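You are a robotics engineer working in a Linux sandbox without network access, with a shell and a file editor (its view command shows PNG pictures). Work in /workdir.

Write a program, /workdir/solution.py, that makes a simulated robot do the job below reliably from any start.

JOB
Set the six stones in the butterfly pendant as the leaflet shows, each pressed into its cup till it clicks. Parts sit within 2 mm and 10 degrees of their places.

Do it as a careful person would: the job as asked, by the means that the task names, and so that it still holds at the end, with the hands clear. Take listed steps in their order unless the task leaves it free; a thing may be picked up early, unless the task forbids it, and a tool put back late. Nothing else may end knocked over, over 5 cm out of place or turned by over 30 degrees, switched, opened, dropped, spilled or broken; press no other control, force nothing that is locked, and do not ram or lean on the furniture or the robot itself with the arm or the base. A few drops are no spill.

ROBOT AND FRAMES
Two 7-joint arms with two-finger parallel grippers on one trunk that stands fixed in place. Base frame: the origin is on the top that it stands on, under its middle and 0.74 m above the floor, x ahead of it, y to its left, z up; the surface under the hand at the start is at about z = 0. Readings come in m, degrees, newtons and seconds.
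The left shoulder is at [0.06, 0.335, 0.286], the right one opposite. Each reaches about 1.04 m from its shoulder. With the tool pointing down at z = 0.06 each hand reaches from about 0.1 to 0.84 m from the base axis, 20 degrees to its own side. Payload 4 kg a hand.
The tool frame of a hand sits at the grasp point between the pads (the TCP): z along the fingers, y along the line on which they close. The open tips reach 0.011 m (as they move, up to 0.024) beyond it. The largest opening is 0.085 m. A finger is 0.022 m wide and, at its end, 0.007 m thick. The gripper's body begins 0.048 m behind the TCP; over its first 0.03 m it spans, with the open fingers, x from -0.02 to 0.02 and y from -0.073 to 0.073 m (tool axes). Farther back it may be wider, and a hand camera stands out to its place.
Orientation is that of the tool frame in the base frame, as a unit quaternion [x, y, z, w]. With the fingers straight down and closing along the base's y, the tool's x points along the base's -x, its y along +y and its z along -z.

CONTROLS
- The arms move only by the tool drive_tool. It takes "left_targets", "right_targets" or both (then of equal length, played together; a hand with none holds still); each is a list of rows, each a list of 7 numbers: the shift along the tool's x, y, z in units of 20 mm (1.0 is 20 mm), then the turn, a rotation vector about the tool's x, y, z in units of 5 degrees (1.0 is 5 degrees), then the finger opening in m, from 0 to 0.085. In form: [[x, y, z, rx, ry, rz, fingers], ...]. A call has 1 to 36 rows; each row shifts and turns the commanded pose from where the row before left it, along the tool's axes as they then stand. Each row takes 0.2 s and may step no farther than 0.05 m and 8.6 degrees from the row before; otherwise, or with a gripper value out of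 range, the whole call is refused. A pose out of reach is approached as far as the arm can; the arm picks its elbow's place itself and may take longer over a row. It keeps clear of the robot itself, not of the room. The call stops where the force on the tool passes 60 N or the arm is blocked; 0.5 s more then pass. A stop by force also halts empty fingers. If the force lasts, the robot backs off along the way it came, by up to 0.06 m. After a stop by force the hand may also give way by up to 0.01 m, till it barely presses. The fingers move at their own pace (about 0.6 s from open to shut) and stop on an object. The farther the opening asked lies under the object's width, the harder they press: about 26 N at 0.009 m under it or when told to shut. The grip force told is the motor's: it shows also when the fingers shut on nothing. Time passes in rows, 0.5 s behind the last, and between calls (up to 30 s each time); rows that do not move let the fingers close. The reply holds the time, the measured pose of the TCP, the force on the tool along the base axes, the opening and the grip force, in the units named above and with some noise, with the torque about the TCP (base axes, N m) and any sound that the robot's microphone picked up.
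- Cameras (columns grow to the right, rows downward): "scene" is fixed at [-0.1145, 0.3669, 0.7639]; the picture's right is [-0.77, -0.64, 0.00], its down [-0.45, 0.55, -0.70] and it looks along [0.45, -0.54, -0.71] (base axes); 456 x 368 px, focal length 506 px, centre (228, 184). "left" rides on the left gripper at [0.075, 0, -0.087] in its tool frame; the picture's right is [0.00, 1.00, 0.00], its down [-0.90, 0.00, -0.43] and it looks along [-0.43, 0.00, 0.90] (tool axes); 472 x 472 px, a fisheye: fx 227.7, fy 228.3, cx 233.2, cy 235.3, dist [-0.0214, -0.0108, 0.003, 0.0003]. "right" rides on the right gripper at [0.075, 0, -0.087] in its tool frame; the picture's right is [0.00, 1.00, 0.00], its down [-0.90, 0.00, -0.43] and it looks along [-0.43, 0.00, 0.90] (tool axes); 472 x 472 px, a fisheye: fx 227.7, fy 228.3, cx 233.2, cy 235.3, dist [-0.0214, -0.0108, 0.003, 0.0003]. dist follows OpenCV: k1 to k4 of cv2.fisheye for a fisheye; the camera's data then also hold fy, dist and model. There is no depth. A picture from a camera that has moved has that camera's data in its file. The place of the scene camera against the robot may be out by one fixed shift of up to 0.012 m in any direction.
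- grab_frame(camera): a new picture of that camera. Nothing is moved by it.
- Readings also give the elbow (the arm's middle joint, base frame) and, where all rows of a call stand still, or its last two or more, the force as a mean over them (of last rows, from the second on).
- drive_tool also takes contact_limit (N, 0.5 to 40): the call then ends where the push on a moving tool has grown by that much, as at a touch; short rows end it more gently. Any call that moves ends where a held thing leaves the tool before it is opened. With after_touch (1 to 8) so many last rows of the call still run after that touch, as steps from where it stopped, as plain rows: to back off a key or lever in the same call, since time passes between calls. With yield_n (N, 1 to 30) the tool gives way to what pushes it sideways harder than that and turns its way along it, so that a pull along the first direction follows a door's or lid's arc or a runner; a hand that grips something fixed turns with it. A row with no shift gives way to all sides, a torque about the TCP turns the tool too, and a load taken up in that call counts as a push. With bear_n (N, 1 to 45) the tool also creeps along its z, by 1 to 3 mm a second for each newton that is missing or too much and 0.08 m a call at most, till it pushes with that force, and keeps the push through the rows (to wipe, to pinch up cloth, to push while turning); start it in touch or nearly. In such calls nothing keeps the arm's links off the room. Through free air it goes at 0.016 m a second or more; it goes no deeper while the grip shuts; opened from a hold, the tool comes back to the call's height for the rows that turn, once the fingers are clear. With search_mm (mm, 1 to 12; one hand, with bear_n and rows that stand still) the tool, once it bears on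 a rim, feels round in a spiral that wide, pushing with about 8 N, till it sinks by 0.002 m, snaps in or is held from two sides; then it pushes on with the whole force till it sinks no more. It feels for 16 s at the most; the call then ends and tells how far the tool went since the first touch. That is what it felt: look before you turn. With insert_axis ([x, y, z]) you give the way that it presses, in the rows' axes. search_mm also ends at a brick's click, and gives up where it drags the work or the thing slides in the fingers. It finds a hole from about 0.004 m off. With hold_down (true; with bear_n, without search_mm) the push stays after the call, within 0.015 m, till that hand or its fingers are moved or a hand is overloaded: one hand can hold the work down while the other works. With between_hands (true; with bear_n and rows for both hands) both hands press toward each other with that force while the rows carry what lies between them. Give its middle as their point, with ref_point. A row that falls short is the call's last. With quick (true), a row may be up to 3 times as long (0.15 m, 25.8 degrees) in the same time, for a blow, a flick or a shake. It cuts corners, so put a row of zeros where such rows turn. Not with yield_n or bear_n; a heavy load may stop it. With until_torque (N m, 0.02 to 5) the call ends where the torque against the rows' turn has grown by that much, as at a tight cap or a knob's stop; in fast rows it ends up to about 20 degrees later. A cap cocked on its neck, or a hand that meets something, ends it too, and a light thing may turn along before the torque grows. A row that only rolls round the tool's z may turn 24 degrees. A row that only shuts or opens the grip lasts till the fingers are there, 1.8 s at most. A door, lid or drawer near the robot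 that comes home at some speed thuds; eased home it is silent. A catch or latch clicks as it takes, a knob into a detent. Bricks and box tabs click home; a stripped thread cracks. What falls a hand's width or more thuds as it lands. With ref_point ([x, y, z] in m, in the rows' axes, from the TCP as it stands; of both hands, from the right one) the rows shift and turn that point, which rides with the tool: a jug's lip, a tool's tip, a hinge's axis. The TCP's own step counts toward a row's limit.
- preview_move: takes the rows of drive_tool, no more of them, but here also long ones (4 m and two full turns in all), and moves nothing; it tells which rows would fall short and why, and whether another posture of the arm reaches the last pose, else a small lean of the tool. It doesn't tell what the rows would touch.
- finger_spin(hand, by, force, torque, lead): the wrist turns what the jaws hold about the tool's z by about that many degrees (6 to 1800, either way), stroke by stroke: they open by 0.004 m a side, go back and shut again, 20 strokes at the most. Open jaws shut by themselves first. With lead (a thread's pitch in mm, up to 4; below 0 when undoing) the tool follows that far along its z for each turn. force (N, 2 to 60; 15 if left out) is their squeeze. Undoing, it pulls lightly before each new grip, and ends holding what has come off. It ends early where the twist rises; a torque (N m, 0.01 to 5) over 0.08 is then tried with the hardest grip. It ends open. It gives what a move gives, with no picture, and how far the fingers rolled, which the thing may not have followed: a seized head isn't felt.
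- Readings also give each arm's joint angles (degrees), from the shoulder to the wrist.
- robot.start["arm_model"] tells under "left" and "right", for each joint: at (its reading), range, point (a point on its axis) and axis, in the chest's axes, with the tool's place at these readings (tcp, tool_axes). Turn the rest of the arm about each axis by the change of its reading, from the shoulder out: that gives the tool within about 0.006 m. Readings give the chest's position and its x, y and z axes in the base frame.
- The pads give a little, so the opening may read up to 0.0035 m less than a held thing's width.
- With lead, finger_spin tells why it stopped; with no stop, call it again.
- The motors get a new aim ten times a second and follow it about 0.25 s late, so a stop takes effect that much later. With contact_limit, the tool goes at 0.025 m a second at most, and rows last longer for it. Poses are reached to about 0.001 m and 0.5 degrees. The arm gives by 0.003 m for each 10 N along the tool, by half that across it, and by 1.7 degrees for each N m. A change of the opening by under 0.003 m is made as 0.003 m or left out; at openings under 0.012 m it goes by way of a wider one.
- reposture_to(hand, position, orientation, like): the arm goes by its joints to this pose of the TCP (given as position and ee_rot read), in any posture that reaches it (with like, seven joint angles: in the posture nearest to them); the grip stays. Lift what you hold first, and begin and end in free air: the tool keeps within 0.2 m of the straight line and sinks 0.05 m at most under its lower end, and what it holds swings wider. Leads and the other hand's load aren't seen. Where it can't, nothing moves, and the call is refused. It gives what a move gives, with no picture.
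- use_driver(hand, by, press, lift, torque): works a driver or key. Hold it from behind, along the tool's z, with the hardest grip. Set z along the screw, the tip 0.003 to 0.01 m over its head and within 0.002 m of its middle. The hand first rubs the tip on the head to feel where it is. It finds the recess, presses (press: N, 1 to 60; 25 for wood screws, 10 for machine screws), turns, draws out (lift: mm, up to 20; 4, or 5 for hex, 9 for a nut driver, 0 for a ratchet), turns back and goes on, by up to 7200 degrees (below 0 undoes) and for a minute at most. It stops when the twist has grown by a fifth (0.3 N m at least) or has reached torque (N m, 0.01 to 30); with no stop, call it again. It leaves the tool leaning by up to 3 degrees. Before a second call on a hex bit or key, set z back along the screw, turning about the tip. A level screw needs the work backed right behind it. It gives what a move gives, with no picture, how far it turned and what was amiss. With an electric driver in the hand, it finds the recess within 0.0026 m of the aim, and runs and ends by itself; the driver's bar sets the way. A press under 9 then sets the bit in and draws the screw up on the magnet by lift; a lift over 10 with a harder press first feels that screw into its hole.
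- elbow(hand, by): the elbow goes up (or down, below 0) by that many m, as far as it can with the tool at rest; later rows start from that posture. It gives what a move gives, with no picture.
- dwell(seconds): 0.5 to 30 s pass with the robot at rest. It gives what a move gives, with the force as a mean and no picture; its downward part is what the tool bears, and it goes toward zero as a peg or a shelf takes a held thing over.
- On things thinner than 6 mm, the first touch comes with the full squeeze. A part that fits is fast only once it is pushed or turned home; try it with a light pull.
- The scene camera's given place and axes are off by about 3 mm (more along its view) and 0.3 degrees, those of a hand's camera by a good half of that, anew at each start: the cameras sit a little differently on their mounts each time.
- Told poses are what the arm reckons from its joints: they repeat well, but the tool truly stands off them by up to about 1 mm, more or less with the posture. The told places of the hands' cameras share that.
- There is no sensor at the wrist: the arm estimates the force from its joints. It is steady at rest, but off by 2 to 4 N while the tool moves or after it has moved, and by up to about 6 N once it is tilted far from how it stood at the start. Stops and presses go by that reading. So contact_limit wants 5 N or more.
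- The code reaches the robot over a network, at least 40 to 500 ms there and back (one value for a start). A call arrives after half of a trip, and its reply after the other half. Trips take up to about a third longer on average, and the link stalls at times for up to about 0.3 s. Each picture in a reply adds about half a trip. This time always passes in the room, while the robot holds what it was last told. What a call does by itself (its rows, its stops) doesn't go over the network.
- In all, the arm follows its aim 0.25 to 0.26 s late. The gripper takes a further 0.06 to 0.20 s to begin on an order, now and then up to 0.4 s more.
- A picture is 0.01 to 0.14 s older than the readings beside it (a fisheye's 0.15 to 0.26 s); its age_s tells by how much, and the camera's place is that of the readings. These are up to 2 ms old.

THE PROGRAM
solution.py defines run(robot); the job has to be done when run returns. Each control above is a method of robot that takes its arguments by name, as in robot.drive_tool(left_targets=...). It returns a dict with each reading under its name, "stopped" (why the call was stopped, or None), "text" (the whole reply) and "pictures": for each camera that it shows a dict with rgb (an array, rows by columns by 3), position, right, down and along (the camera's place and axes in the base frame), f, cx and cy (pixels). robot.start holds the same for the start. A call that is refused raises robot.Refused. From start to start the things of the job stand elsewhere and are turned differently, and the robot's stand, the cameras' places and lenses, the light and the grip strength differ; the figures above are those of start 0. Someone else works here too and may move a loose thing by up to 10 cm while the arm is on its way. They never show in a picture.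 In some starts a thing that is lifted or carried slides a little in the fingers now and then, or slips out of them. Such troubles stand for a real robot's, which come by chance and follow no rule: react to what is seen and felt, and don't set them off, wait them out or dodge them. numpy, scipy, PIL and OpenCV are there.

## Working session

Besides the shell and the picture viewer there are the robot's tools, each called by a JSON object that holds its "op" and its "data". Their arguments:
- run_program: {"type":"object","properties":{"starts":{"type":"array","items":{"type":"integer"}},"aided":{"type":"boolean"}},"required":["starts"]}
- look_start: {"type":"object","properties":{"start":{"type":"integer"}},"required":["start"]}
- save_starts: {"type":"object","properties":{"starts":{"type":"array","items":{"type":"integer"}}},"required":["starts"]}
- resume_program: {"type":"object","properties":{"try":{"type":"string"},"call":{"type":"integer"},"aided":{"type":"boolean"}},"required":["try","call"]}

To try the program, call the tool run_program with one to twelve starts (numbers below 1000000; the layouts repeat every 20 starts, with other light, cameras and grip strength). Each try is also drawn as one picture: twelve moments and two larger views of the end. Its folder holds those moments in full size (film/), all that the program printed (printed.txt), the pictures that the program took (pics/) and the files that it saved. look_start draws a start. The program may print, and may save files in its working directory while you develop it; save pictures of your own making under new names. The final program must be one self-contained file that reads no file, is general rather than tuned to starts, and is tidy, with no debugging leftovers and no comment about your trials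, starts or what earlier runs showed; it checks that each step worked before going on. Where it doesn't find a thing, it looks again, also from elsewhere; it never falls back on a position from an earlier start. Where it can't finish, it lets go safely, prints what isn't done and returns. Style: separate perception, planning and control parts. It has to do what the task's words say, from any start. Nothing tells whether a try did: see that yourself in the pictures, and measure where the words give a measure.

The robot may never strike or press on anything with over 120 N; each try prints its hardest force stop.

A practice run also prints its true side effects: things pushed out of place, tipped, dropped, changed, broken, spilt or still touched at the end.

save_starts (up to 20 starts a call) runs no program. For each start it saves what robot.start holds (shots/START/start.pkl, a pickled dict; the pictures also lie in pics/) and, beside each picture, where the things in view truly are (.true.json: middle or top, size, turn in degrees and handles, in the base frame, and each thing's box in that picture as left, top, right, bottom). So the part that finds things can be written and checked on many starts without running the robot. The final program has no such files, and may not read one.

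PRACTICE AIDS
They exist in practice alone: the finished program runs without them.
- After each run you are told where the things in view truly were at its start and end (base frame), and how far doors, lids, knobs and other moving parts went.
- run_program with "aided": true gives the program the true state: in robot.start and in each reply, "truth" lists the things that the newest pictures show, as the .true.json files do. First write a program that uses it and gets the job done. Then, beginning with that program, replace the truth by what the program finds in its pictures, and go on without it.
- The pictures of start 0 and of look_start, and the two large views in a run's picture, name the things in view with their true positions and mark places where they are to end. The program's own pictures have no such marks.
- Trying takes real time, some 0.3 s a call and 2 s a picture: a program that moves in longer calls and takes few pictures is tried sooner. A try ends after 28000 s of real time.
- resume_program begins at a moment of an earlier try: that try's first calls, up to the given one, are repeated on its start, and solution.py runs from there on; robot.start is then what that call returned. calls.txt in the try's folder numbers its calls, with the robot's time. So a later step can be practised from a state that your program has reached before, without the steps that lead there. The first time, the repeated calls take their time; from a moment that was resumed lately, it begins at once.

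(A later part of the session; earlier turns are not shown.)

{"op": "run_program", "data": {"starts": [0,1,2,4,5,7], "aided": true}}

```text
start 0: the program ran to its end; ended at 1127 s after 551 calls; force stops 0; side effects: none; picture: runs/015_start0/film.png
truly, at the start (base frame, m): purple oval stone middle [0.35, 0.075, 0.017], turned -61.0 degrees; cream pearl stone middle [0.209, 0.053, 0.017], turned 77.0 degrees; teal wing stone middle [0.345, -0.159, 0.017], turned 178.0 degrees; teal wing stone middle [0.387, -0.01, 0.012], turned 82.0 degrees; pink wing stone middle [0.189, 0.01, 0.017], turned 8.0 degrees; pink wing stone middle [0.262, -0.217, 0.017], turned 93.0 degrees; pendant leaflet middle [0.532, -0.015, 0.133], turned -84.0 degrees; brass wire reel middle [0.645, -0.395, 0.015], turned 90.0 degrees; butterfly pendant middle [0.286, -0.015, 0.03], turned -90.0 degrees; blue project board middle [0.28, -0.015, 0.016], turned -90.0 degrees; silver wire reel middle [0.63, -0.48, 0.015], turned 90.0 degrees; steel bench block middle [0.53, -0.56, 0.01], turned 98.0 degrees; copper wire reel middle [0.64, -0.565, 0.015], turned 90.0 degrees; blue thread cone middle [0.657, 0.305, 0.038], turned 90.0 degrees
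truly, at the end (base frame, m): purple oval stone middle [0.276, -0.014, 0.036], turned -91.0 degrees; cream pearl stone middle [0.301, -0.014, 0.036], turned 132.0 degrees; teal wing stone middle [0.294, -0.041, 0.036], turned 83.0 degrees; teal wing stone middle [0.295, 0.013, 0.036], turned -41.0 degrees; pink wing stone middle [0.264, 0.008, 0.036], turned -22.0 degrees; pink wing stone middle [0.263, -0.035, 0.036], turned 37.0 degrees; steel bench block middle [0.53, -0.56, 0.01], turned 98.0 degrees; silver wire reel middle [0.63, -0.48, 0.015], turned 90.0 degrees; brass wire reel middle [0.645, -0.395, 0.015], turned 90.0 degrees; copper wire reel middle [0.64, -0.565, 0.015], turned 90.0 degrees
== change_hands t=486
take teal l at [385.9, -9.5, 11.9] tilt 51 yaw/pitch [180.0, 8.0] put 48 along -7.5 skew 1 cost 11.9
All six stones are set.
pur-0.1 14N pea-0.7 14N pin0.3 15N pin0.5 20N tea0.3 20N tea0.5 16N
end t=1127 cpu=38 elbow gap 0.117@840

start 1: the program ran to its end; ended at 917 s after 553 calls; force stops 0; side effects: none; picture: runs/015_start1/film.png
truly, at the start (base frame, m): purple oval stone middle [0.303, -0.072, 0.017], turned -10.0 degrees; cream pearl stone middle [0.147, 0.066, 0.017], turned 3.0 degrees; teal wing stone middle [0.245, -0.037, 0.017], turned -144.0 degrees; teal wing stone middle [0.315, 0.038, 0.017], turned 91.0 degrees; pink wing stone middle [0.197, 0.253, 0.017], turned 111.0 degrees; pink wing stone middle [0.232, -0.247, 0.006], turned -127.0 degrees; pendant leaflet middle [0.473, -0.017, 0.133], turned -82.0 degrees; butterfly pendant middle [0.236, 0.035, 0.03], turned -90.0 degrees; blue project board middle [0.23, 0.035, 0.016], turned -90.0 degrees; blue thread cone middle [0.607,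 0.355, 0.038], turned 90.0 degrees; brass wire reel middle [0.595, -0.345, 0.015], turned 90.0 degrees; orange thread cone middle [0.59, 0.413, 0.038], turned 90.0 degrees
truly, at the end (base frame, m): purple oval stone middle [0.226, 0.034, 0.036], turned -90.0 degrees; cream pearl stone middle [0.252, 0.034, 0.036], turned 27.0 degrees; teal wing stone middle [0.245, 0.007, 0.036], turned -111.0 degrees; teal wing stone middle [0.245, 0.061, 0.036], turned 57.0 degrees; pink wing stone middle [0.214, 0.013, 0.036], turned 112.0 degrees; pink wing stone middle [0.214, 0.056, 0.036], turned -126.0 degrees; steel bench block middle [0.48, -0.51, 0.01], turned 98.0 degrees; silver wire reel middle [0.58, -0.43, 0.015], turned 90.0 degrees; brass wire reel middle [0.595, -0.345, 0.015], turned 90.0 degrees; copper wire reel middle [0.59, -0.515, 0.015], turned 90.0 degrees
== change_hands t=469
== press_home t=759
enter teal w23.5 [[0.5, -0.1, 2.3], [-0.2, -0.0, 1.7], [0.8, -0.3, 1.2]] True
All six stones are set.
pur0.4 14N pea0.1 14N pin0.9 17N pin-0.3 13N tea0.2 22N! 24N tea1.2
end t=917 cpu=30 elbow gap 0.096@146

start 2: the program ran to its end; ended at 852 s after 496 calls; force stops 0; side effects: none; picture: runs/015_start2/film.png
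truly, at the start (base frame, m): purple oval stone middle [0.406, 0.185, 0.017], turned 88.0 degrees; cream pearl stone middle [0.243, -0.006, 0.017], turned -177.0 degrees; teal wing stone middle [0.398, -0.133, 0.017], turned -158.0 degrees; teal wing stone middle [0.382, -0.068, 0.017], turned 33.0 degrees; pink wing stone middle [0.253, 0.059, 0.017], turned -98.0 degrees; pink wing stone middle [0.178, -0.165, 0.006], turned 7.0 degrees; butterfly pendant middle [0.336, 0.035, 0.03], turned -90.0 degrees; pendant leaflet middle [0.566, 0.027, 0.133], turned -88.0 degrees; blue project board middle [0.33, 0.035, 0.016], turned -90.0 degrees
truly, at the end (base frame, m): purple oval stone middle [0.325, 0.034, 0.036], turned 89.0 degrees; cream pearl stone middle [0.35, 0.034, 0.036], turned -93.0 degrees; teal wing stone middle [0.343, 0.007, 0.036], turned 87.0 degrees; teal wing stone middle [0.344, 0.061, 0.036], turned 78.0 degrees; pink wing stone middle [0.313, 0.013, 0.036], turned -43.0 degrees; pink wing stone middle [0.313, 0.056, 0.036], turned -25.0 degrees; steel bench block middle [0.58, -0.51, 0.01], turned 98.0 degrees; silver wire reel middle [0.68, -0.43, 0.015], turned 90.0 degrees; brass wire reel middle [0.695, -0.345, 0.015], turned 90.0 degrees; copper wire reel middle [0.69, -0.515, 0.015], turned 90.0 degrees
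== change_hands t=444
== press_home t=692
All six stones are set.
pur0.3 15N pea-0.2 16N pin0.1 14N pin-0.4 15N tea-0.0 21N! 18N tea-0.2 18N
end t=852 cpu=26 elbow gap 0.156@748

start 4: the program ran to its end; ended at 1116 s after 637 calls; force stops 0; side effects: none; picture: runs/015_start4/film.png
truly, at the start (base frame, m): purple oval stone middle [0.325, 0.209, 0.017], turned 21.0 degrees; cream pearl stone middle [0.264, 0.105, 0.017], turned -81.0 degrees; teal wing stone middle [0.438, 0.19, 0.012], turned 54.0 degrees; teal wing stone middle [0.44, 0.236, 0.011], turned 178.0 degrees; pink wing stone middle [0.305, 0.313, 0.01], turned 71.0 degrees; pink wing stone middle [0.195, -0.121, 0.006], turned -146.0 degrees; butterfly pendant middle [0.336, 0.085, 0.03], turned -90.0 degrees; blue project board middle [0.33, 0.085, 0.016], turned -90.0 degrees; pendant leaflet middle [0.597, 0.011, 0.133], turned -83.0 degrees; beeswax cake middle [0.585, 0.61, 0.007], turned 90.0 degrees
truly, at the end (base frame, m): purple oval stone middle [0.326, 0.087, 0.036], turned 89.0 degrees; cream pearl stone middle [0.351, 0.086, 0.036], turned -97.0 degrees; teal wing stone middle [0.344, 0.06, 0.036], turned 20.0 degrees; teal wing stone middle [0.346, 0.114, 0.036], turned -110.0 degrees; pink wing stone middle [0.314, 0.066, 0.036], turned 178.0 degrees; pink wing stone middle [0.314, 0.109, 0.036], turned -146.0 degrees; steel bench block middle [0.58, -0.46, 0.01], turned 98.0 degrees; beeswax cake middle [0.585, 0.61, 0.007], turned 90.0 degrees; silver wire reel middle [0.68, -0.38, 0.015], turned 90.0 degrees; orange thread cone middle [0.69, 0.463, 0.038], turned 90.0 degrees; ribbon reel middle [0.68, 0.605, 0.011], turned 90.0 degrees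; green thread cone middle [0.705, 0.52, 0.038], turned 90.0 degrees; brass wire reel middle [0.695, -0.295, 0.015], turned 90.0 degrees; copper wire reel middle [0.69, -0.465, 0.015], turned 90.0 degrees; blue thread cone middle [0.707, 0.405, 0.038], turned 90.0 degrees
take pink r at [305.3, 312.2, 9.7] tilt 54 yaw/pitch [270.0, 8.0] put 52 along -7.5 skew 0 cost 11.2
== press_home t=583
take teal r at [438.2, 189.9, 10.8] tilt 40 yaw/pitch [359.0, 0.0] put -32 along 7.5 skew 0 cost 10.4
Looking again: the right hand didn't arrive (stopped in row 2 (right hand): the held thing left the tool; the commanded pose is now the measured one).
take teal r at [436.1, 184.8, 11.5] tilt 49 yaw/pitch [180.0, 8.0] put 44 along -7.5 skew 1 cost 12.8
take teal r at [439.6, 235.7, 10.5] tilt 37 yaw/pitch [1.8, 0.0] put -28 along 7.5 skew 0 cost 10.2
All six stones are set.
pur0.3 18N pea0.2 15N pin0.5 20N pin-0.2 19N! 16N tea-0.6 tea1.3 18N
end t=1116 cpu=45 elbow gap 0.162@761

start 5: the program ran to its end; ended at 1231 s after 773 calls; force stops 0; side effects: none; picture: runs/015_start5/film.png
truly, at the start (base frame, m): purple oval stone middle [0.349, 0.008, 0.017], turned 2.0 degrees; cream pearl stone middle [0.347, -0.288, 0.006], turned 75.0 degrees; teal wing stone middle [0.386, 0.109, 0.013], turned 115.0 degrees; teal wing stone middle [0.354, 0.192, 0.017], turned -80.0 degrees; pink wing stone middle [0.235, 0.06, 0.017], turned -117.0 degrees; pink wing stone middle [0.245, -0.26, 0.006], turned 76.0 degrees; pendant leaflet middle [0.537, -0.095, 0.133], turned -97.0 degrees; butterfly pendant middle [0.286, -0.015, 0.03], turned -90.0 degrees; blue project board middle [0.28, -0.015, 0.016], turned -90.0 degrees
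truly, at the end (base frame, m): purple oval stone middle [0.276, -0.016, 0.036], turned -90.0 degrees; cream pearl stone middle [0.301, -0.016, 0.036], turned 179.0 degrees; teal wing stone middle [0.295, -0.043, 0.036], turned 74.0 degrees; teal wing stone middle [0.295, 0.011, 0.036], turned -66.0 degrees; pink wing stone middle [0.264, 0.006, 0.036], turned -107.0 degrees; pink wing stone middle [0.264, -0.037, 0.036], turned 75.0 degrees; beeswax cake middle [0.535, 0.51, 0.007], turned 90.0 degrees; steel bench block middle [0.53, -0.56, 0.01], turned 98.0 degrees; silver wire reel middle [0.63, -0.48, 0.015], turned 90.0 degrees; ribbon reel middle [0.63, 0.505, 0.011], turned 90.0 degrees; brass wire reel middle [0.645, -0.395, 0.015], turned 90.0 degrees; copper wire reel middle [0.64, -0.565, 0.015], turned 90.0 degrees; blue thread cone middle [0.657, 0.305, 0.038], turned 90.0 degrees; pendant leaflet middle [0.537, -0.095, 0.133], turned -97.0 degrees
take purple r at [348.6, 8.3, 16.5] tilt 0 yaw/pitch [1.8, 0.0] put 0 along 0.0 skew 0 cost 11.7
take pearl r at [346.1, -287.4, 5.5] tilt 0 yaw/pitch [210.0, 0.0] put 0 along 0.0 skew 0 cost 8.4
enter pearl w11.6 [[0.3, -0.1, 1.4], [-0.4, 0.1, 1.4], [-0.1, 0.1, 1.5]] False
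Looking again: the pearl stone didn't go into its cup.
Looking again: the right hand didn't arrive (stopped (right hand): the held thing left the tool; the commanded pose is now the measured one).
== change_hands t=714
take teal l at [384.8, 108.5, 12.1] tilt 57 yaw/pitch [0.2, 24.0] put -20 along -2.5 skew 0 cost 12.9
All six stones are set.
pur0.2 14N pea1.5 pea0.1 13N pin0.2 14N pin0.3 19N tea-0.3 18N tea0.1 19N
end t=1231 cpu=60 elbow gap 0.083@276

start 7: the program ran to its end; ended at 1190 s after 721 calls; force stops 0; side effects: none; picture: runs/015_start7/film.png
truly, at the start (base frame, m): purple oval stone middle [0.357, -0.029, 0.017], turned -53.0 degrees; cream pearl stone middle [0.171, -0.112, 0.006], turned -145.0 degrees; teal wing stone middle [0.363, -0.152, 0.017], turned -156.0 degrees; teal wing stone middle [0.368, 0.045, 0.017], turned 10.0 degrees; pink wing stone middle [0.192, 0.117, 0.006], turned 176.0 degrees; pink wing stone middle [0.229, -0.328, 0.017], turned -86.0 degrees; pendant leaflet middle [0.548, -0.112, 0.133], turned -86.0 degrees; blue thread cone middle [0.657, 0.205, 0.038], turned 90.0 degrees; orange thread cone middle [0.64, 0.263, 0.038], turned 90.0 degrees; butterfly pendant middle [0.286, -0.115, 0.03], turned -90.0 degrees; blue project board middle [0.28, -0.115, 0.016], turned -90.0 degrees; beeswax cake middle [0.535, 0.41, 0.007], turned 90.0 degrees; brass wire reel middle [0.645, -0.495, 0.015], turned 90.0 degrees; ribbon reel middle [0.63, 0.405, 0.011], turned 90.0 degrees; silver wire reel middle [0.63, -0.58, 0.015], turned 90.0 degrees
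truly, at the end (base frame, m): purple oval stone middle [0.275, -0.114, 0.036], turned -90.0 degrees; cream pearl stone middle [0.301, -0.115, 0.036], turned -171.0 degrees; teal wing stone middle [0.294, -0.088, 0.036], turned -134.0 degrees; teal wing stone middle [0.294, -0.142, 0.036], turned 74.0 degrees; pink wing stone middle [0.263, -0.093, 0.036], turned 168.0 degrees; pink wing stone middle [0.263, -0.136, 0.036], turned -43.0 degrees; steel bench block middle [0.53, -0.66, 0.01], turned 98.0 degrees; silver wire reel middle [0.63, -0.58, 0.015], turned 90.0 degrees; brass wire reel middle [0.645, -0.495, 0.015], turned 90.0 degrees; copper wire reel middle [0.64, -0.665, 0.015], turned 90.0 degrees
Looking again: the fingers came up without the purple stone.
== change_hands t=337
take pearl l at [171.1, -112.0, 5.5] tilt 0 yaw/pitch [180.0, -8.0] put -8 along 7.5 skew 0 cost 10.3
== change_hands t=629
== change_hands t=827
All six stones are set.
pur-0.8 pea0.7 15N pin0.2 16N pin0.4 16N tea0.4 15N tea0.1 21N
end t=1190 cpu=66 elbow gap 0.117@1132
```

{"op": "run_program", "data": {"starts": [8,9,10,11,12,14,15,16,19], "aided": true}}

```text
start 8: the program ran to its end; ended at 704 s after 428 calls; force stops 0; side effects: none; picture: runs/016_start8/film.png
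truly, at the start (base frame, m): purple oval stone middle [0.402, -0.034, 0.017], turned 120.0 degrees; cream pearl stone middle [0.263, 0.063, 0.017], turned -84.0 degrees; teal wing stone middle [0.323, 0.185, 0.017], turned -59.0 degrees; teal wing stone middle [0.406, 0.115, 0.017], turned -61.0 degrees; pink wing stone middle [0.233, 0.098, 0.017], turned 115.0 degrees; pink wing stone middle [0.31, -0.148, 0.006], turned -71.0 degrees; pendant leaflet middle [0.583, 0.106, 0.133], turned -84.0 degrees; butterfly pendant middle [0.336, 0.085, 0.03], turned -90.0 degrees; blue project board middle [0.33, 0.085, 0.016], turned -90.0 degrees; orange thread cone middle [0.69, 0.463, 0.038], turned 90.0 degrees; blue thread cone middle [0.707, 0.405, 0.038], turned 90.0 degrees; beeswax cake middle [0.585, 0.61, 0.007], turned 90.0 degrees; green thread cone middle [0.705, 0.52, 0.038], turned 90.0 degrees; brass wire reel middle [0.695, -0.295, 0.015], turned 90.0 degrees
truly, at the end (base frame, m): purple oval stone middle [0.325, 0.087, 0.036], turned 91.0 degrees; cream pearl stone middle [0.351, 0.087, 0.036], turned -54.0 degrees; teal wing stone middle [0.344, 0.114, 0.036], turned 25.0 degrees; teal wing stone middle [0.345, 0.06, 0.036], turned -115.0 degrees; pink wing stone middle [0.313, 0.108, 0.036], turned 116.0 degrees; pink wing stone middle [0.314, 0.065, 0.036], turned -71.0 degrees; steel bench block middle [0.58, -0.46, 0.01], turned 98.0 degrees; beeswax cake middle [0.585, 0.61, 0.007], turned 90.0 degrees; silver wire reel middle [0.68, -0.38, 0.015], turned 90.0 degrees; orange thread cone middle [0.69, 0.463, 0.038], turned 90.0 degrees; ribbon reel middle [0.68, 0.605, 0.011], turned 90.0 degrees; green thread cone middle [0.705, 0.52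, 0.038], turned 90.0 degrees; brass wire reel middle [0.695, -0.295, 0.015], turned 90.0 degrees; copper wire reel middle [0.69, -0.465, 0.015], turned 90.0 degrees; blue thread cone middle [0.707, 0.405, 0.038], turned 90.0 degrees
All six stones are set.
pur-0.4 18N pea-0.2 19N pin-0.4 17N pin0.2 18N tea0.3 19N tea0.5 18N
end t=704 cpu=24 elbow gap 0.118@106

start 9: the program ran to its end; ended at 872 s after 487 calls; force stops 0; side effects: none; picture: runs/016_start9/film.png
truly, at the start (base frame, m): purple oval stone middle [0.372, -0.157, 0.017], turned -139.0 degrees; cream pearl stone middle [0.302, -0.058, 0.017], turned -9.0 degrees; teal wing stone middle [0.409, -0.037, 0.017], turned 132.0 degrees; teal wing stone middle [0.395, 0.059, 0.017], turned -121.0 degrees; pink wing stone middle [0.234, 0.063, 0.017], turned 3.0 degrees; pink wing stone middle [0.156, -0.144, 0.006], turned -57.0 degrees; butterfly pendant middle [0.336, 0.035, 0.03], turned -90.0 degrees; pendant leaflet middle [0.595, 0.094, 0.133], turned -95.0 degrees; blue project board middle [0.33, 0.035, 0.016], turned -90.0 degrees
truly, at the end (base frame, m): purple oval stone middle [0.325, 0.034, 0.036], turned -90.0 degrees; cream pearl stone middle [0.351, 0.034, 0.036], turned 75.0 degrees; teal wing stone middle [0.345, 0.007, 0.036], turned 97.0 degrees; teal wing stone middle [0.344, 0.061, 0.036], turned -66.0 degrees; pink wing stone middle [0.313, 0.056, 0.036], turned -27.0 degrees; pink wing stone middle [0.313, 0.013, 0.036], turned -126.0 degrees; steel bench block middle [0.58, -0.51, 0.01], turned 98.0 degrees; silver wire reel middle [0.68, -0.43, 0.015], turned 90.0 degrees; brass wire reel middle [0.695, -0.345, 0.015], turned 90.0 degrees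; copper wire reel middle [0.69, -0.515, 0.015], turned 90.0 degrees
== change_hands t=434
All six stones are set.
pur0.3 13N pea0.4 14N pin-0.0 15N pin-0.1 16N tea0.3 16N tea-0.2 20N
end t=872 cpu=27 elbow gap 0.118@86

start 10: the program ran to its end; ended at 939 s after 559 calls; force stops 0; side effects: none; picture: runs/016_start10/film.png
truly, at the start (base frame, m): purple oval stone middle [0.272, 0.168, 0.017], turned -79.0 degrees; cream pearl stone middle [0.164, 0.108, 0.017], turned 62.0 degrees; teal wing stone middle [0.319, 0.098, 0.017], turned -67.0 degrees; teal wing stone middle [0.228, 0.215, 0.017], turned -177.0 degrees; pink wing stone middle [0.134, 0.214, 0.017], turned -109.0 degrees; pink wing stone middle [0.058, -0.143, 0.006], turned -166.0 degrees; pendant leaflet middle [0.476, 0.113, 0.133], turned -92.0 degrees; butterfly pendant middle [0.236, 0.085, 0.03], turned -90.0 degrees; blue project board middle [0.23, 0.085, 0.016], turned -90.0 degrees; beeswax cake middle [0.485, 0.61, 0.007], turned 90.0 degrees; orange thread cone middle [0.59, 0.463, 0.038], turned 90.0 degrees; green thread cone middle [0.605, 0.52, 0.038], turned 90.0 degrees; blue thread cone middle [0.607, 0.405, 0.038], turned 90.0 degrees; ribbon reel middle [0.58, 0.605, 0.011], turned 90.0 degrees
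truly, at the end (base frame, m): purple oval stone middle [0.226, 0.085, 0.036], turned -89.0 degrees; cream pearl stone middle [0.251, 0.085, 0.036], turned 97.0 degrees; teal wing stone middle [0.245, 0.112, 0.036], turned 73.0 degrees; teal wing stone middle [0.245, 0.058, 0.036], turned -92.0 degrees; pink wing stone middle [0.214, 0.106, 0.036], turned -178.0 degrees; pink wing stone middle [0.214, 0.063, 0.036], turned 129.0 degrees; steel bench block middle [0.48, -0.46, 0.01], turned 98.0 degrees; beeswax cake middle [0.485, 0.61, 0.007], turned 90.0 degrees; silver wire reel middle [0.58, -0.38, 0.015], turned 90.0 degrees; orange thread cone middle [0.59, 0.463, 0.038], turned 90.0 degrees; ribbon reel middle [0.58, 0.605, 0.011], turned 90.0 degrees; green thread cone middle [0.605, 0.52, 0.038], turned 90.0 degrees; brass wire reel middle [0.595, -0.295, 0.015], turned 90.0 degrees; blue thread cone middle [0.607, 0.405, 0.038], turned 90.0 degrees
Looking again: the fingers came up without the pearl stone.
take pink r at [58.8, -142.8, 5.5] tilt 0 yaw/pitch [230.0, -40.0] put -32 along 7.5 skew 0 cost 15.9
All six stones are set.
pur-0.0 16N pea-0.1 15N pin0.0 16N pin0.1 14N tea0.2 16N tea0.6 17N
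end t=939 cpu=32 elbow gap 0.111@77

start 11: the program ran to its end; ended at 976 s after 616 calls; force stops 0; side effects: none; picture: runs/016_start11/film.png
truly, at the start (base frame, m): purple oval stone middle [0.321, -0.105, 0.017], turned -54.0 degrees; cream pearl stone middle [0.187, 0.171, 0.006], turned -177.0 degrees; teal wing stone middle [0.336, 0.125, 0.017], turned -18.0 degrees; teal wing stone middle [0.402, -0.001, 0.017], turned 73.0 degrees; pink wing stone middle [0.255, 0.093, 0.017], turned -8.0 degrees; pink wing stone middle [0.192, -0.231, 0.006], turned -177.0 degrees; blue thread cone middle [0.707, 0.355, 0.038], turned 90.0 degrees; pendant leaflet middle [0.593, 0.082, 0.133], turned -87.0 degrees; orange thread cone middle [0.69, 0.413, 0.038], turned 90.0 degrees; green thread cone middle [0.705, 0.47, 0.038], turned 90.0 degrees; butterfly pendant middle [0.336, 0.035, 0.03], turned -90.0 degrees; beeswax cake middle [0.585, 0.56, 0.007], turned 90.0 degrees; blue project board middle [0.33, 0.035, 0.016], turned -90.0 degrees; ribbon reel middle [0.68, 0.555, 0.011], turned 90.0 degrees
truly, at the end (base frame, m): purple oval stone middle [0.326, 0.034, 0.036], turned -90.0 degrees; cream pearl stone middle [0.352, 0.034, 0.036], turned 154.0 degrees; teal wing stone middle [0.345, 0.007, 0.036], turned -72.0 degrees; teal wing stone middle [0.345, 0.061, 0.036], turned 129.0 degrees; pink wing stone middle [0.314, 0.013, 0.036], turned 48.0 degrees; pink wing stone middle [0.314, 0.056, 0.036], turned -157.0 degrees; steel bench block middle [0.58, -0.51, 0.01], turned 98.0 degrees; silver wire reel middle [0.68, -0.43, 0.015], turned 90.0 degrees; brass wire reel middle [0.695, -0.345, 0.015], turned 90.0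 degrees; copper wire reel middle [0.69, -0.515, 0.015], turned 90.0 degrees
take pearl r at [186.5, 171.7, 5.5] tilt 0 yaw/pitch [110.0, 0.0] put 0 along 0.0 skew 0 cost 8.5
Looking again: the fingers came up without the pearl stone.
== press_home t=416
== change_hands t=601
All six stones are set.
pur0.3 16N pea0.9 15N! 16N pin-0.4 18N pin0.4 17N tea0.1 19N tea0.4 18N
end t=976 cpu=43 elbow gap 0.135@902

start 12: the program ran to its end; ended at 1145 s after 655 calls; force stops 0; side effects: none; picture: runs/016_start12/film.png
truly, at the start (base frame, m): purple oval stone middle [0.284, -0.169, 0.017], turned -170.0 degrees; cream pearl stone middle [0.206, 0.012, 0.017], turned 120.0 degrees; teal wing stone middle [0.386, -0.064, 0.013], turned -103.0 degrees; teal wing stone middle [0.309, 0.01, 0.017], turned -60.0 degrees; pink wing stone middle [0.211, -0.063, 0.017], turned -32.0 degrees; pink wing stone middle [0.242, -0.253, 0.017], turned -43.0 degrees; brass wire reel middle [0.645, -0.445, 0.015], turned 90.0 degrees; silver wire reel middle [0.63, -0.53, 0.015], turned 90.0 degrees; pendant leaflet middle [0.535, -0.085, 0.133], turned -87.0 degrees; butterfly pendant middle [0.286, -0.065, 0.03], turned -90.0 degrees; steel bench block middle [0.53, -0.61, 0.01], turned 98.0 degrees; blue project board middle [0.28, -0.065, 0.016], turned -90.0 degrees; copper wire reel middle [0.64, -0.615, 0.015], turned 90.0 degrees
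truly, at the end (base frame, m): purple oval stone middle [0.275, -0.066, 0.036], turned -90.0 degrees; cream pearl stone middle [0.3, -0.066, 0.036], turned -160.0 degrees; teal wing stone middle [0.294, -0.093, 0.036], turned -143.0 degrees; teal wing stone middle [0.294, -0.039, 0.036], turned -85.0 degrees; pink wing stone middle [0.263, -0.045, 0.036], turned -57.0 degrees; pink wing stone middle [0.263, -0.088, 0.036], turned -53.0 degrees; steel bench block middle [0.53, -0.61, 0.01], turned 98.0 degrees; silver wire reel middle [0.63, -0.53, 0.015], turned 90.0 degrees; orange thread cone middle [0.64, 0.313, 0.038], turned 90.0 degrees; ribbon reel middle [0.63, 0.455, 0.011], turned 90.0 degrees; green thread cone middle [0.655, 0.37, 0.038], turned 90.0 degrees; brass wire reel middle [0.645, -0.445, 0.015], turned 90.0 degrees; copper wire reel middle [0.64, -0.615, 0.015], turned 90.0 degrees; blue thread cone middle [0.657, 0.255, 0.038], turned 90.0 degrees
Looking again: the fingers came up without the purple stone.
== change_hands t=590
== press_home t=861
take teal l at [385.6, -64.7, 12.5] tilt 55 yaw/pitch [359.8, 24.0] put -20 along -5.0 skew 0 cost 12.3
== press_home t=1094
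All six stones are set.
pur0.5 18N pea-1.1 pin0.1 16N pin-0.0 16N tea-0.0 19N! 19N tea0.5 18N! 21N
end t=1145 cpu=42 elbow gap 0.111@220

start 14: the program ran to its end; ended at 866 s after 572 calls; force stops 0; side effects: none; picture: runs/016_start14/film.png
truly, at the start (base frame, m): purple oval stone middle [0.404, -0.109, 0.017], turned -57.0 degrees; cream pearl stone middle [0.22, -0.115, 0.006], turned -87.0 degrees; teal wing stone middle [0.421, 0.054, 0.017], turned 81.0 degrees; teal wing stone middle [0.436, -0.056, 0.012], turned -112.0 degrees; pink wing stone middle [0.309, -0.199, 0.017], turned -164.0 degrees; pink wing stone middle [0.302, -0.248, 0.017], turned -112.0 degrees; butterfly pendant middle [0.336, -0.065, 0.03], turned -90.0 degrees; blue project board middle [0.33, -0.065, 0.016], turned -90.0 degrees; pendant leaflet middle [0.597, -0.079, 0.133], turned -82.0 degrees
truly, at the end (base frame, m): purple oval stone middle [0.326, -0.063, 0.036], turned -91.0 degrees; cream pearl stone middle [0.351, -0.064, 0.036], turned -103.0 degrees; teal wing stone middle [0.344, -0.091, 0.036], turned 115.0 degrees; teal wing stone middle [0.345, -0.037, 0.036], turned -69.0 degrees; pink wing stone middle [0.313, -0.085, 0.036], turned -165.0 degrees; pink wing stone middle [0.314, -0.042, 0.036], turned -93.0 degrees; steel bench block middle [0.58, -0.61, 0.01], turned 98.0 degrees; beeswax cake middle [0.585, 0.46, 0.007], turned 90.0 degrees; silver wire reel middle [0.68, -0.53, 0.015], turned 90.0 degrees; orange thread cone middle [0.69, 0.313, 0.038], turned 90.0 degrees; ribbon reel middle [0.68, 0.455, 0.011], turned 90.0 degrees; brass wire reel middle [0.695, -0.445, 0.015], turned 90.0 degrees; copper wire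 reel middle [0.69, -0.615, 0.015], turned 90.0 degrees; blue thread cone middle [0.707, 0.255, 0.038], turned 90.0 degrees
== press_home t=155
take pearl r at [219.5, -115.5, 5.5] tilt 0 yaw/pitch [180.0, -8.0] put -8 along 7.5 skew 0 cost 10.0
take teal r at [435.1, -57.0, 12.0] tilt 56 yaw/pitch [0.7, 24.0] put -24 along -0.0 skew 0 cost 11.6
== press_home t=817
All six stones are set.
pur-0.4 18N! 16N pea0.5 17N pin0.3 17N pin-0.1 15N tea0.5 20N tea0.6 23N! 22N
end t=866 cpu=44 elbow gap 0.114@632

start 15: the program ran to its end; ended at 1295 s after 822 calls; force stops 0; side effects: none; picture: runs/016_start15/film.png
truly, at the start (base frame, m): purple oval stone middle [0.316, -0.103, 0.017], turned 147.0 degrees; cream pearl stone middle [0.155, -0.078, 0.017], turned -90.0 degrees; teal wing stone middle [0.289, -0.267, 0.017], turned -159.0 degrees; teal wing stone middle [0.254, 0.108, 0.017], turned 46.0 degrees; pink wing stone middle [0.121, 0.046, 0.01], turned -135.0 degrees; pink wing stone middle [0.153, -0.27, 0.017], turned -175.0 degrees; pendant leaflet middle [0.476, -0.041, 0.133], turned -83.0 degrees; butterfly pendant middle [0.236, -0.065, 0.03], turned -90.0 degrees; blue project board middle [0.23, -0.065, 0.016], turned -90.0 degrees
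truly, at the end (base frame, m): purple oval stone middle [0.225, -0.065, 0.036], turned 91.0 degrees; cream pearl stone middle [0.25, -0.065, 0.036], turned -35.0 degrees; teal wing stone middle [0.244, -0.092, 0.036], turned 176.0 degrees; teal wing stone middle [0.244, -0.038, 0.036], turned 61.0 degrees; pink wing stone middle [0.213, -0.087, 0.036], turned 60.0 degrees; pink wing stone middle [0.213, -0.044, 0.036], turned -145.0 degrees; steel bench block middle [0.48, -0.61, 0.01], turned 98.0 degrees; silver wire reel middle [0.58, -0.53, 0.015], turned 90.0 degrees; brass wire reel middle [0.595, -0.445, 0.015], turned 90.0 degrees; copper wire reel middle [0.59, -0.615, 0.015], turned 90.0 degrees
take pink r at [121.7, 45.7, 10.7] tilt 60 yaw/pitch [170.0, -8.0] put -40 along 7.5 skew 7 cost 18.3
Looking again: the right hand didn't arrive (stopped (right hand): the held thing left the tool; the commanded pose is now the measured one).
Looking again: the right hand didn't arrive (stopped (right hand): the held thing left the tool; the commanded pose is now the measured one).
Looking again: the right hand didn't arrive (stopped (right hand): the held thing left the tool; the commanded pose is now the measured one).
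== change_hands t=899
All six stones are set.
pur0.3 15N pea-0.2 14N pin0.1 15N pin-0.2 19N tea0.1 19N tea1.2 16N
end t=1295 cpu=51 elbow gap 0.086@155

start 16: the program ran to its end; ended at 1212 s after 729 calls; force stops 0; side effects: none; picture: runs/016_start16/film.png
truly, at the start (base frame, m): purple oval stone middle [0.298, -0.184, 0.017], turned 105.0 degrees; cream pearl stone middle [0.216, 0.002, 0.017], turned 127.0 degrees; teal wing stone middle [0.388, -0.066, 0.012], turned 165.0 degrees; teal wing stone middle [0.351, -0.01, 0.017], turned 145.0 degrees; pink wing stone middle [0.193, 0.066, 0.017], turned 128.0 degrees; pink wing stone middle [0.283, -0.24, 0.006], turned 15.0 degrees; pendant leaflet middle [0.541, -0.022, 0.133], turned -91.0 degrees; butterfly pendant middle [0.286, 0.035, 0.03], turned -90.0 degrees; brass wire reel middle [0.645, -0.345, 0.015], turned 90.0 degrees; blue project board middle [0.28, 0.035, 0.016], turned -90.0 degrees; silver wire reel middle [0.63, -0.43, 0.015], turned 90.0 degrees; steel bench block middle [0.53, -0.51, 0.01], turned 98.0 degrees; copper wire reel middle [0.64, -0.515, 0.015], turned 90.0 degrees; blue thread cone middle [0.657, 0.355, 0.038], turned 90.0 degrees; orange thread cone middle [0.64, 0.413, 0.038], turned 90.0 degrees
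truly, at the end (base frame, m): purple oval stone middle [0.276, 0.036, 0.036], turned 90.0 degrees; cream pearl stone middle [0.301, 0.035, 0.036], turned 142.0 degrees; teal wing stone middle [0.295, 0.008, 0.036], turned -94.0 degrees; teal wing stone middle [0.295, 0.062, 0.036], turned -169.0 degrees; pink wing stone middle [0.264, 0.057, 0.036], turned 129.0 degrees; pink wing stone middle [0.264, 0.014, 0.036], turned 90.0 degrees; steel bench block middle [0.53, -0.51, 0.01], turned 98.0 degrees; silver wire reel middle [0.63, -0.43, 0.015], turned 90.0 degrees; brass wire reel middle [0.645, -0.345, 0.015], turned 90.0 degrees; copper wire reel middle [0.64, -0.515, 0.015], turned 90.0 degrees
== change_hands t=459
== press_home t=727
take teal l at [387.7, -67.3, 11.3] tilt 45 yaw/pitch [179.9, 8.0] put 44 along -7.5 skew 0 cost 10.4
Looking again: the left hand didn't arrive (stopped (left hand): the held thing left the tool; the commanded pose is now the measured one).
Looking again: the fingers came up without the teal stone.
All six stones are set.
pur0.1 16N pea-0.1 18N pin0.1 19N pin0.0 16N tea0.1 19N! 29N tea0.3 19N
end t=1212 cpu=49 elbow gap 0.110@457

start 19: the program ran to its end; ended at 1142 s after 723 calls; force stops 0; side effects: none; picture: runs/016_start19/film.png
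truly, at the start (base frame, m): purple oval stone middle [0.31, -0.134, 0.017], turned -39.0 degrees; cream pearl stone middle [0.203, 0.147, 0.017], turned -117.0 degrees; teal wing stone middle [0.361, 0.142, 0.017], turned -33.0 degrees; teal wing stone middle [0.389, 0.214, 0.011], turned -99.0 degrees; pink wing stone middle [0.184, 0.263, 0.01], turned 138.0 degrees; pink wing stone middle [0.173, -0.217, 0.006], turned -95.0 degrees; pendant leaflet middle [0.523, -0.07, 0.133], turned -93.0 degrees; butterfly pendant middle [0.286, 0.035, 0.03], turned -90.0 degrees; blue project board middle [0.28, 0.035, 0.016], turned -90.0 degrees
truly, at the end (base frame, m): purple oval stone middle [0.276, 0.035, 0.036], turned -91.0 degrees; cream pearl stone middle [0.301, 0.035, 0.036], turned -56.0 degrees; teal wing stone middle [0.295, 0.062, 0.036], turned -18.0 degrees; teal wing stone middle [0.295, 0.008, 0.036], turned -12.0 degrees; pink wing stone middle [0.264, 0.057, 0.036], turned 134.0 degrees; pink wing stone middle [0.264, 0.014, 0.036], turned -64.0 degrees; beeswax cake middle [0.535, 0.56, 0.007], turned 90.0 degrees; steel bench block middle [0.53, -0.51, 0.01], turned 98.0 degrees; silver wire reel middle [0.63, -0.43, 0.015], turned 90.0 degrees; orange thread cone middle [0.64, 0.413, 0.038], turned 90.0 degrees; ribbon reel middle [0.63, 0.555, 0.011], turned 90.0 degrees; green thread cone middle [0.655, 0.47, 0.038], turned 90.0 degrees; brass wire reel middle [0.645, -0.345, 0.015], turned 90.0 degrees; blue thread cone middle [0.657, 0.355, 0.038], turned 90.0 degrees; pendant leaflet middle [0.523, -0.07, 0.133], turned -93.0 degrees
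== change_hands t=289
== change_hands t=391
take pink r at [182.4, 262.5, 10.0] tilt 55 yaw/pitch [270.5, 16.0] put 60 along -7.5 skew 0 cost 11.7
== change_hands t=664
take teal l at [389.4, 213.6, 11.0] tilt 42 yaw/pitch [0.8, 8.0] put -28 along 7.5 skew 0 cost 10.2
All six stones are set.
pur0.1 16N pea-0.4 17N pin0.3 19N pin-0.0 15N tea0.1 18N tea0.4 18N
end t=1142 cpu=51 elbow gap 0.101@994
```

```bash
cd /workdir && grep -n -B14 -A3 'enter pearl w11.6 \[\[0.3' runs/015_start5/log.txt | cut -c1-230; echo; grep -n -B14 -A3 'enter teal w23.5 \[\[0.5, -0.1, 2.3' runs/015_start1/log.txt | cut -c1-200; ls runs/015_start5 | grep -i -E 'set|takepearl'; ls runs/015_start1 | grep -E 'set|taketeal'
```

```text
268-  t396 drive r p[280.4, -150.3, 39.6] w11.6 g33 F[3.0, 0.0, 0.4] j[38, 29, 0, 136, 0, 15, 81] e[0.22, -0.21, 0.65]
269-  t397 drive r p[280.7, -149.9, 79.7] w11.6 g33 F[-0.2, -1.1, -2.5] j[38, 22, -1, 134, 1, 24, 81] e[0.19, -0.24, 0.68]
270-== set_stone t=397
271-  t400 repos r p[281.0, -149.3, 78.8] w11.6 g33 F[-0.4, -1.6, -1.8] j[38, 22, -2, 134, 2, 24, 138] e[0.19, -0.24, 0.68]
272-  t402 repos r p[291.4, -76.8, 89.7] w11.6 g33 F[1.5, -1.2, -1.3] j[47, 25, -1, 123, 1, 32, 131] e[0.19, -0.2, 0.67]
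273-  t403 repos r p[301.6, -15.3, 99.2] w11.6 g32 F[0.5, -1.1, -3.0] j[51, 29, -2, 113, 2, 38, 126] e[0.19, -0.18, 0.66]
274-  snap 28 set
275-block 1 ([0.1, 0.0, 0.0], np.float64(0.01)) (0.4, [127], 0.91)
276-  t406 drive r p[301.1, -15.5, 64.3] w11.6 g33 F[-0.2, -1.8, 0.3] j[52, 33, -1, 115, 2, 32, 126] e[0.21, -0.15, 0.64]
277-  t408 drive r p[301.1, -15.6, 61.1] w11.6 g33 F[1.9, -0.4, 0.2] j[52, 33, -1, 115, 2, 32, 126] e[0.21, -0.15, 0.64] stopped in row 1 (right hand): the force on the tool changed by as much as was asked; the commanded pose now 
278-  t408 drive r p[302.2, -15.0, 64.5] w11.6 g33 F[2.4, -1.2, -2.3] j[50, 33, -2, 115, 2, 32, 127] e[0.21, -0.16, 0.64]
279-  t410 drive r p[301.8, -15.4, 61.1] w11.6 g33 F[1.8, -1.4, 0.5] j[50, 33, -2, 115, 2, 32, 126] e[0.21, -0.16, 0.64] stopped in row 1 (right hand): the force on the tool changed by as much as was asked; the commanded pose now 
280-  t410 drive r p[301.2, -16.0, 64.3] w11.6 g33 F[0.7, -0.7, -0.8] j[51, 33, -2, 115, 2, 32, 125] e[0.21, -0.15, 0.64]
281-  t412 drive r p[301.5, -15.4, 61.2] w11.6 g33 F[1.5, -2.7, -0.2] j[51, 33, -2, 115, 2, 32, 125] e[0.21, -0.15, 0.64] stopped in row 1 (right hand): the force on the tool changed by as much as was asked; the commanded pose now
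282:enter pearl w11.6 [[0.3, -0.1, 1.4], [-0.4, 0.1, 1.4], [-0.1, 0.1, 1.5]] False
283-  t413 drive r p[300.7, -15.9, 101.0] w11.6 g32 F[-0.5, -1.3, -1.8] j[51, 28, -3, 113, 2, 39, 125] e[0.19, -0.18, 0.66]
284-SETBACK set_stone the pearl stone didn't go into its cup
285-== put_down t=413

560-  t859 drive l p[244.6, -39.0, 38.4] w30.0 g0 F[1.1, -1.1, -0.4] j[63, 37, -1, 112, 1, 30, 25] e[0.18, 0.11, 0.62]
561-  t860 drive l p[244.6, -39.1, 38.8] w23.5 g35 F[1.4, -1.1, 0.0] j[63, 37, -1, 112, 1, 30, 25] e[0.18, 0.11, 0.62]
562-  t862 drive l p[244.6, -38.8, 78.9] w23.5 g35 F[-0.2, -0.8, -0.5] j[62, 32, -1, 111, 1, 37, 25] e[0.17, 0.13, 0.64]
563-== set_stone t=862
564-  t864 repos l p[245.0, -38.9, 78.3] w23.5 g35 F[0.3, 0.1, 0.4] j[64, 32, 1, 111, -1, 37, -8] e[0.17, 0.13, 0.64]
565-  t865 repos l p[246.2, 5.9, 99.2] w23.5 g35 F[1.6, -1.1, 1.0] j[60, 26, 0, 117, 0, 36, -4] e[0.16, 0.17, 0.66]
566-  snap 56 set
567-block 1 ([-0.2, 0.1, 0.0], np.float64(-0.02)) (0.38, [60], 1.0)
568-  t869 drive l p[245.6, 6.3, 63.7] w23.5 g35 F[-0.1, -0.4, 0.7] j[60, 31, 0, 119, 0, 30, -5] e[0.17, 0.14, 0.65]
569-  t870 drive l p[246.1, 6.0, 61.0] w23.5 g35 F[1.4, -1.0, 0.8] j[60, 32, 0, 119, 0, 30, -5] e[0.18, 0.14, 0.64] stopped in row 1 (left hand): the force on the tool changed by as much as was asked;
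570-  t871 drive l p[244.9, 6.4, 63.1] w23.5 g35 F[0.8, -0.6, -1.6] j[60, 31, 0, 119, 0, 30, -5] e[0.17, 0.14, 0.65]
571-  t872 drive l p[245.6, 6.5, 60.4] w23.5 g35 F[1.2, -1.1, -0.9] j[60, 32, 0, 119, 0, 29, -5] e[0.18, 0.14, 0.64] heard: snap stopped in row 1 (left hand): the force on the tool changed by as much 
572-  t873 drive l p[246.1, 6.2, 63.4] w23.5 g35 F[-1.3, 0.2, -0.6] j[60, 31, 0, 120, 0, 29, -5] e[0.17, 0.15, 0.65]
573-  t874 drive l p[246.4, 5.8, 59.9] w23.5 g35 F[-0.1, 0.3, 2.4] j[60, 32, 0, 120, 0, 29, -5] e[0.17, 0.14, 0.64] stopped in row 1 (left hand): the force on the tool changed by as much as was asked;
574:enter teal w23.5 [[0.5, -0.1, 2.3], [-0.2, -0.0, 1.7], [0.8, -0.3, 1.2]] True
575-  t876 drive l p[246.1, 6.5, 59.6] w27.7 g0 F[0.6, 0.3, 1.5] j[60, 32, 0, 120, 0, 28, -5] e[0.17, 0.14, 0.64]
576-  t877 drive l p[246.0, 6.1, 100.5] w27.7 g0 F[-1.7, 0.0, 1.0] j[60, 26, 0, 118, 0, 36, -5] e[0.16, 0.17, 0.66]
577-== inspect_pendant t=877
snap_017_set_right.pkl
snap_023_takepearl_right.pkl
snap_027_takepearl_right.pkl
snap_028_set_right.pkl
snap_036_takepearl_right.pkl
snap_037_set_right.pkl
snap_044_set_right.pkl
snap_059_set_left.pkl
snap_070_set_left.pkl
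snap_077_set_left.pkl
snap_013_set_right.pkl
snap_020_set_right.pkl
snap_027_set_right.pkl
snap_042_set_left.pkl
snap_048_taketeal_left.pkl
snap_049_set_left.pkl
snap_055_taketeal_left.pkl
snap_056_set_left.pkl
```

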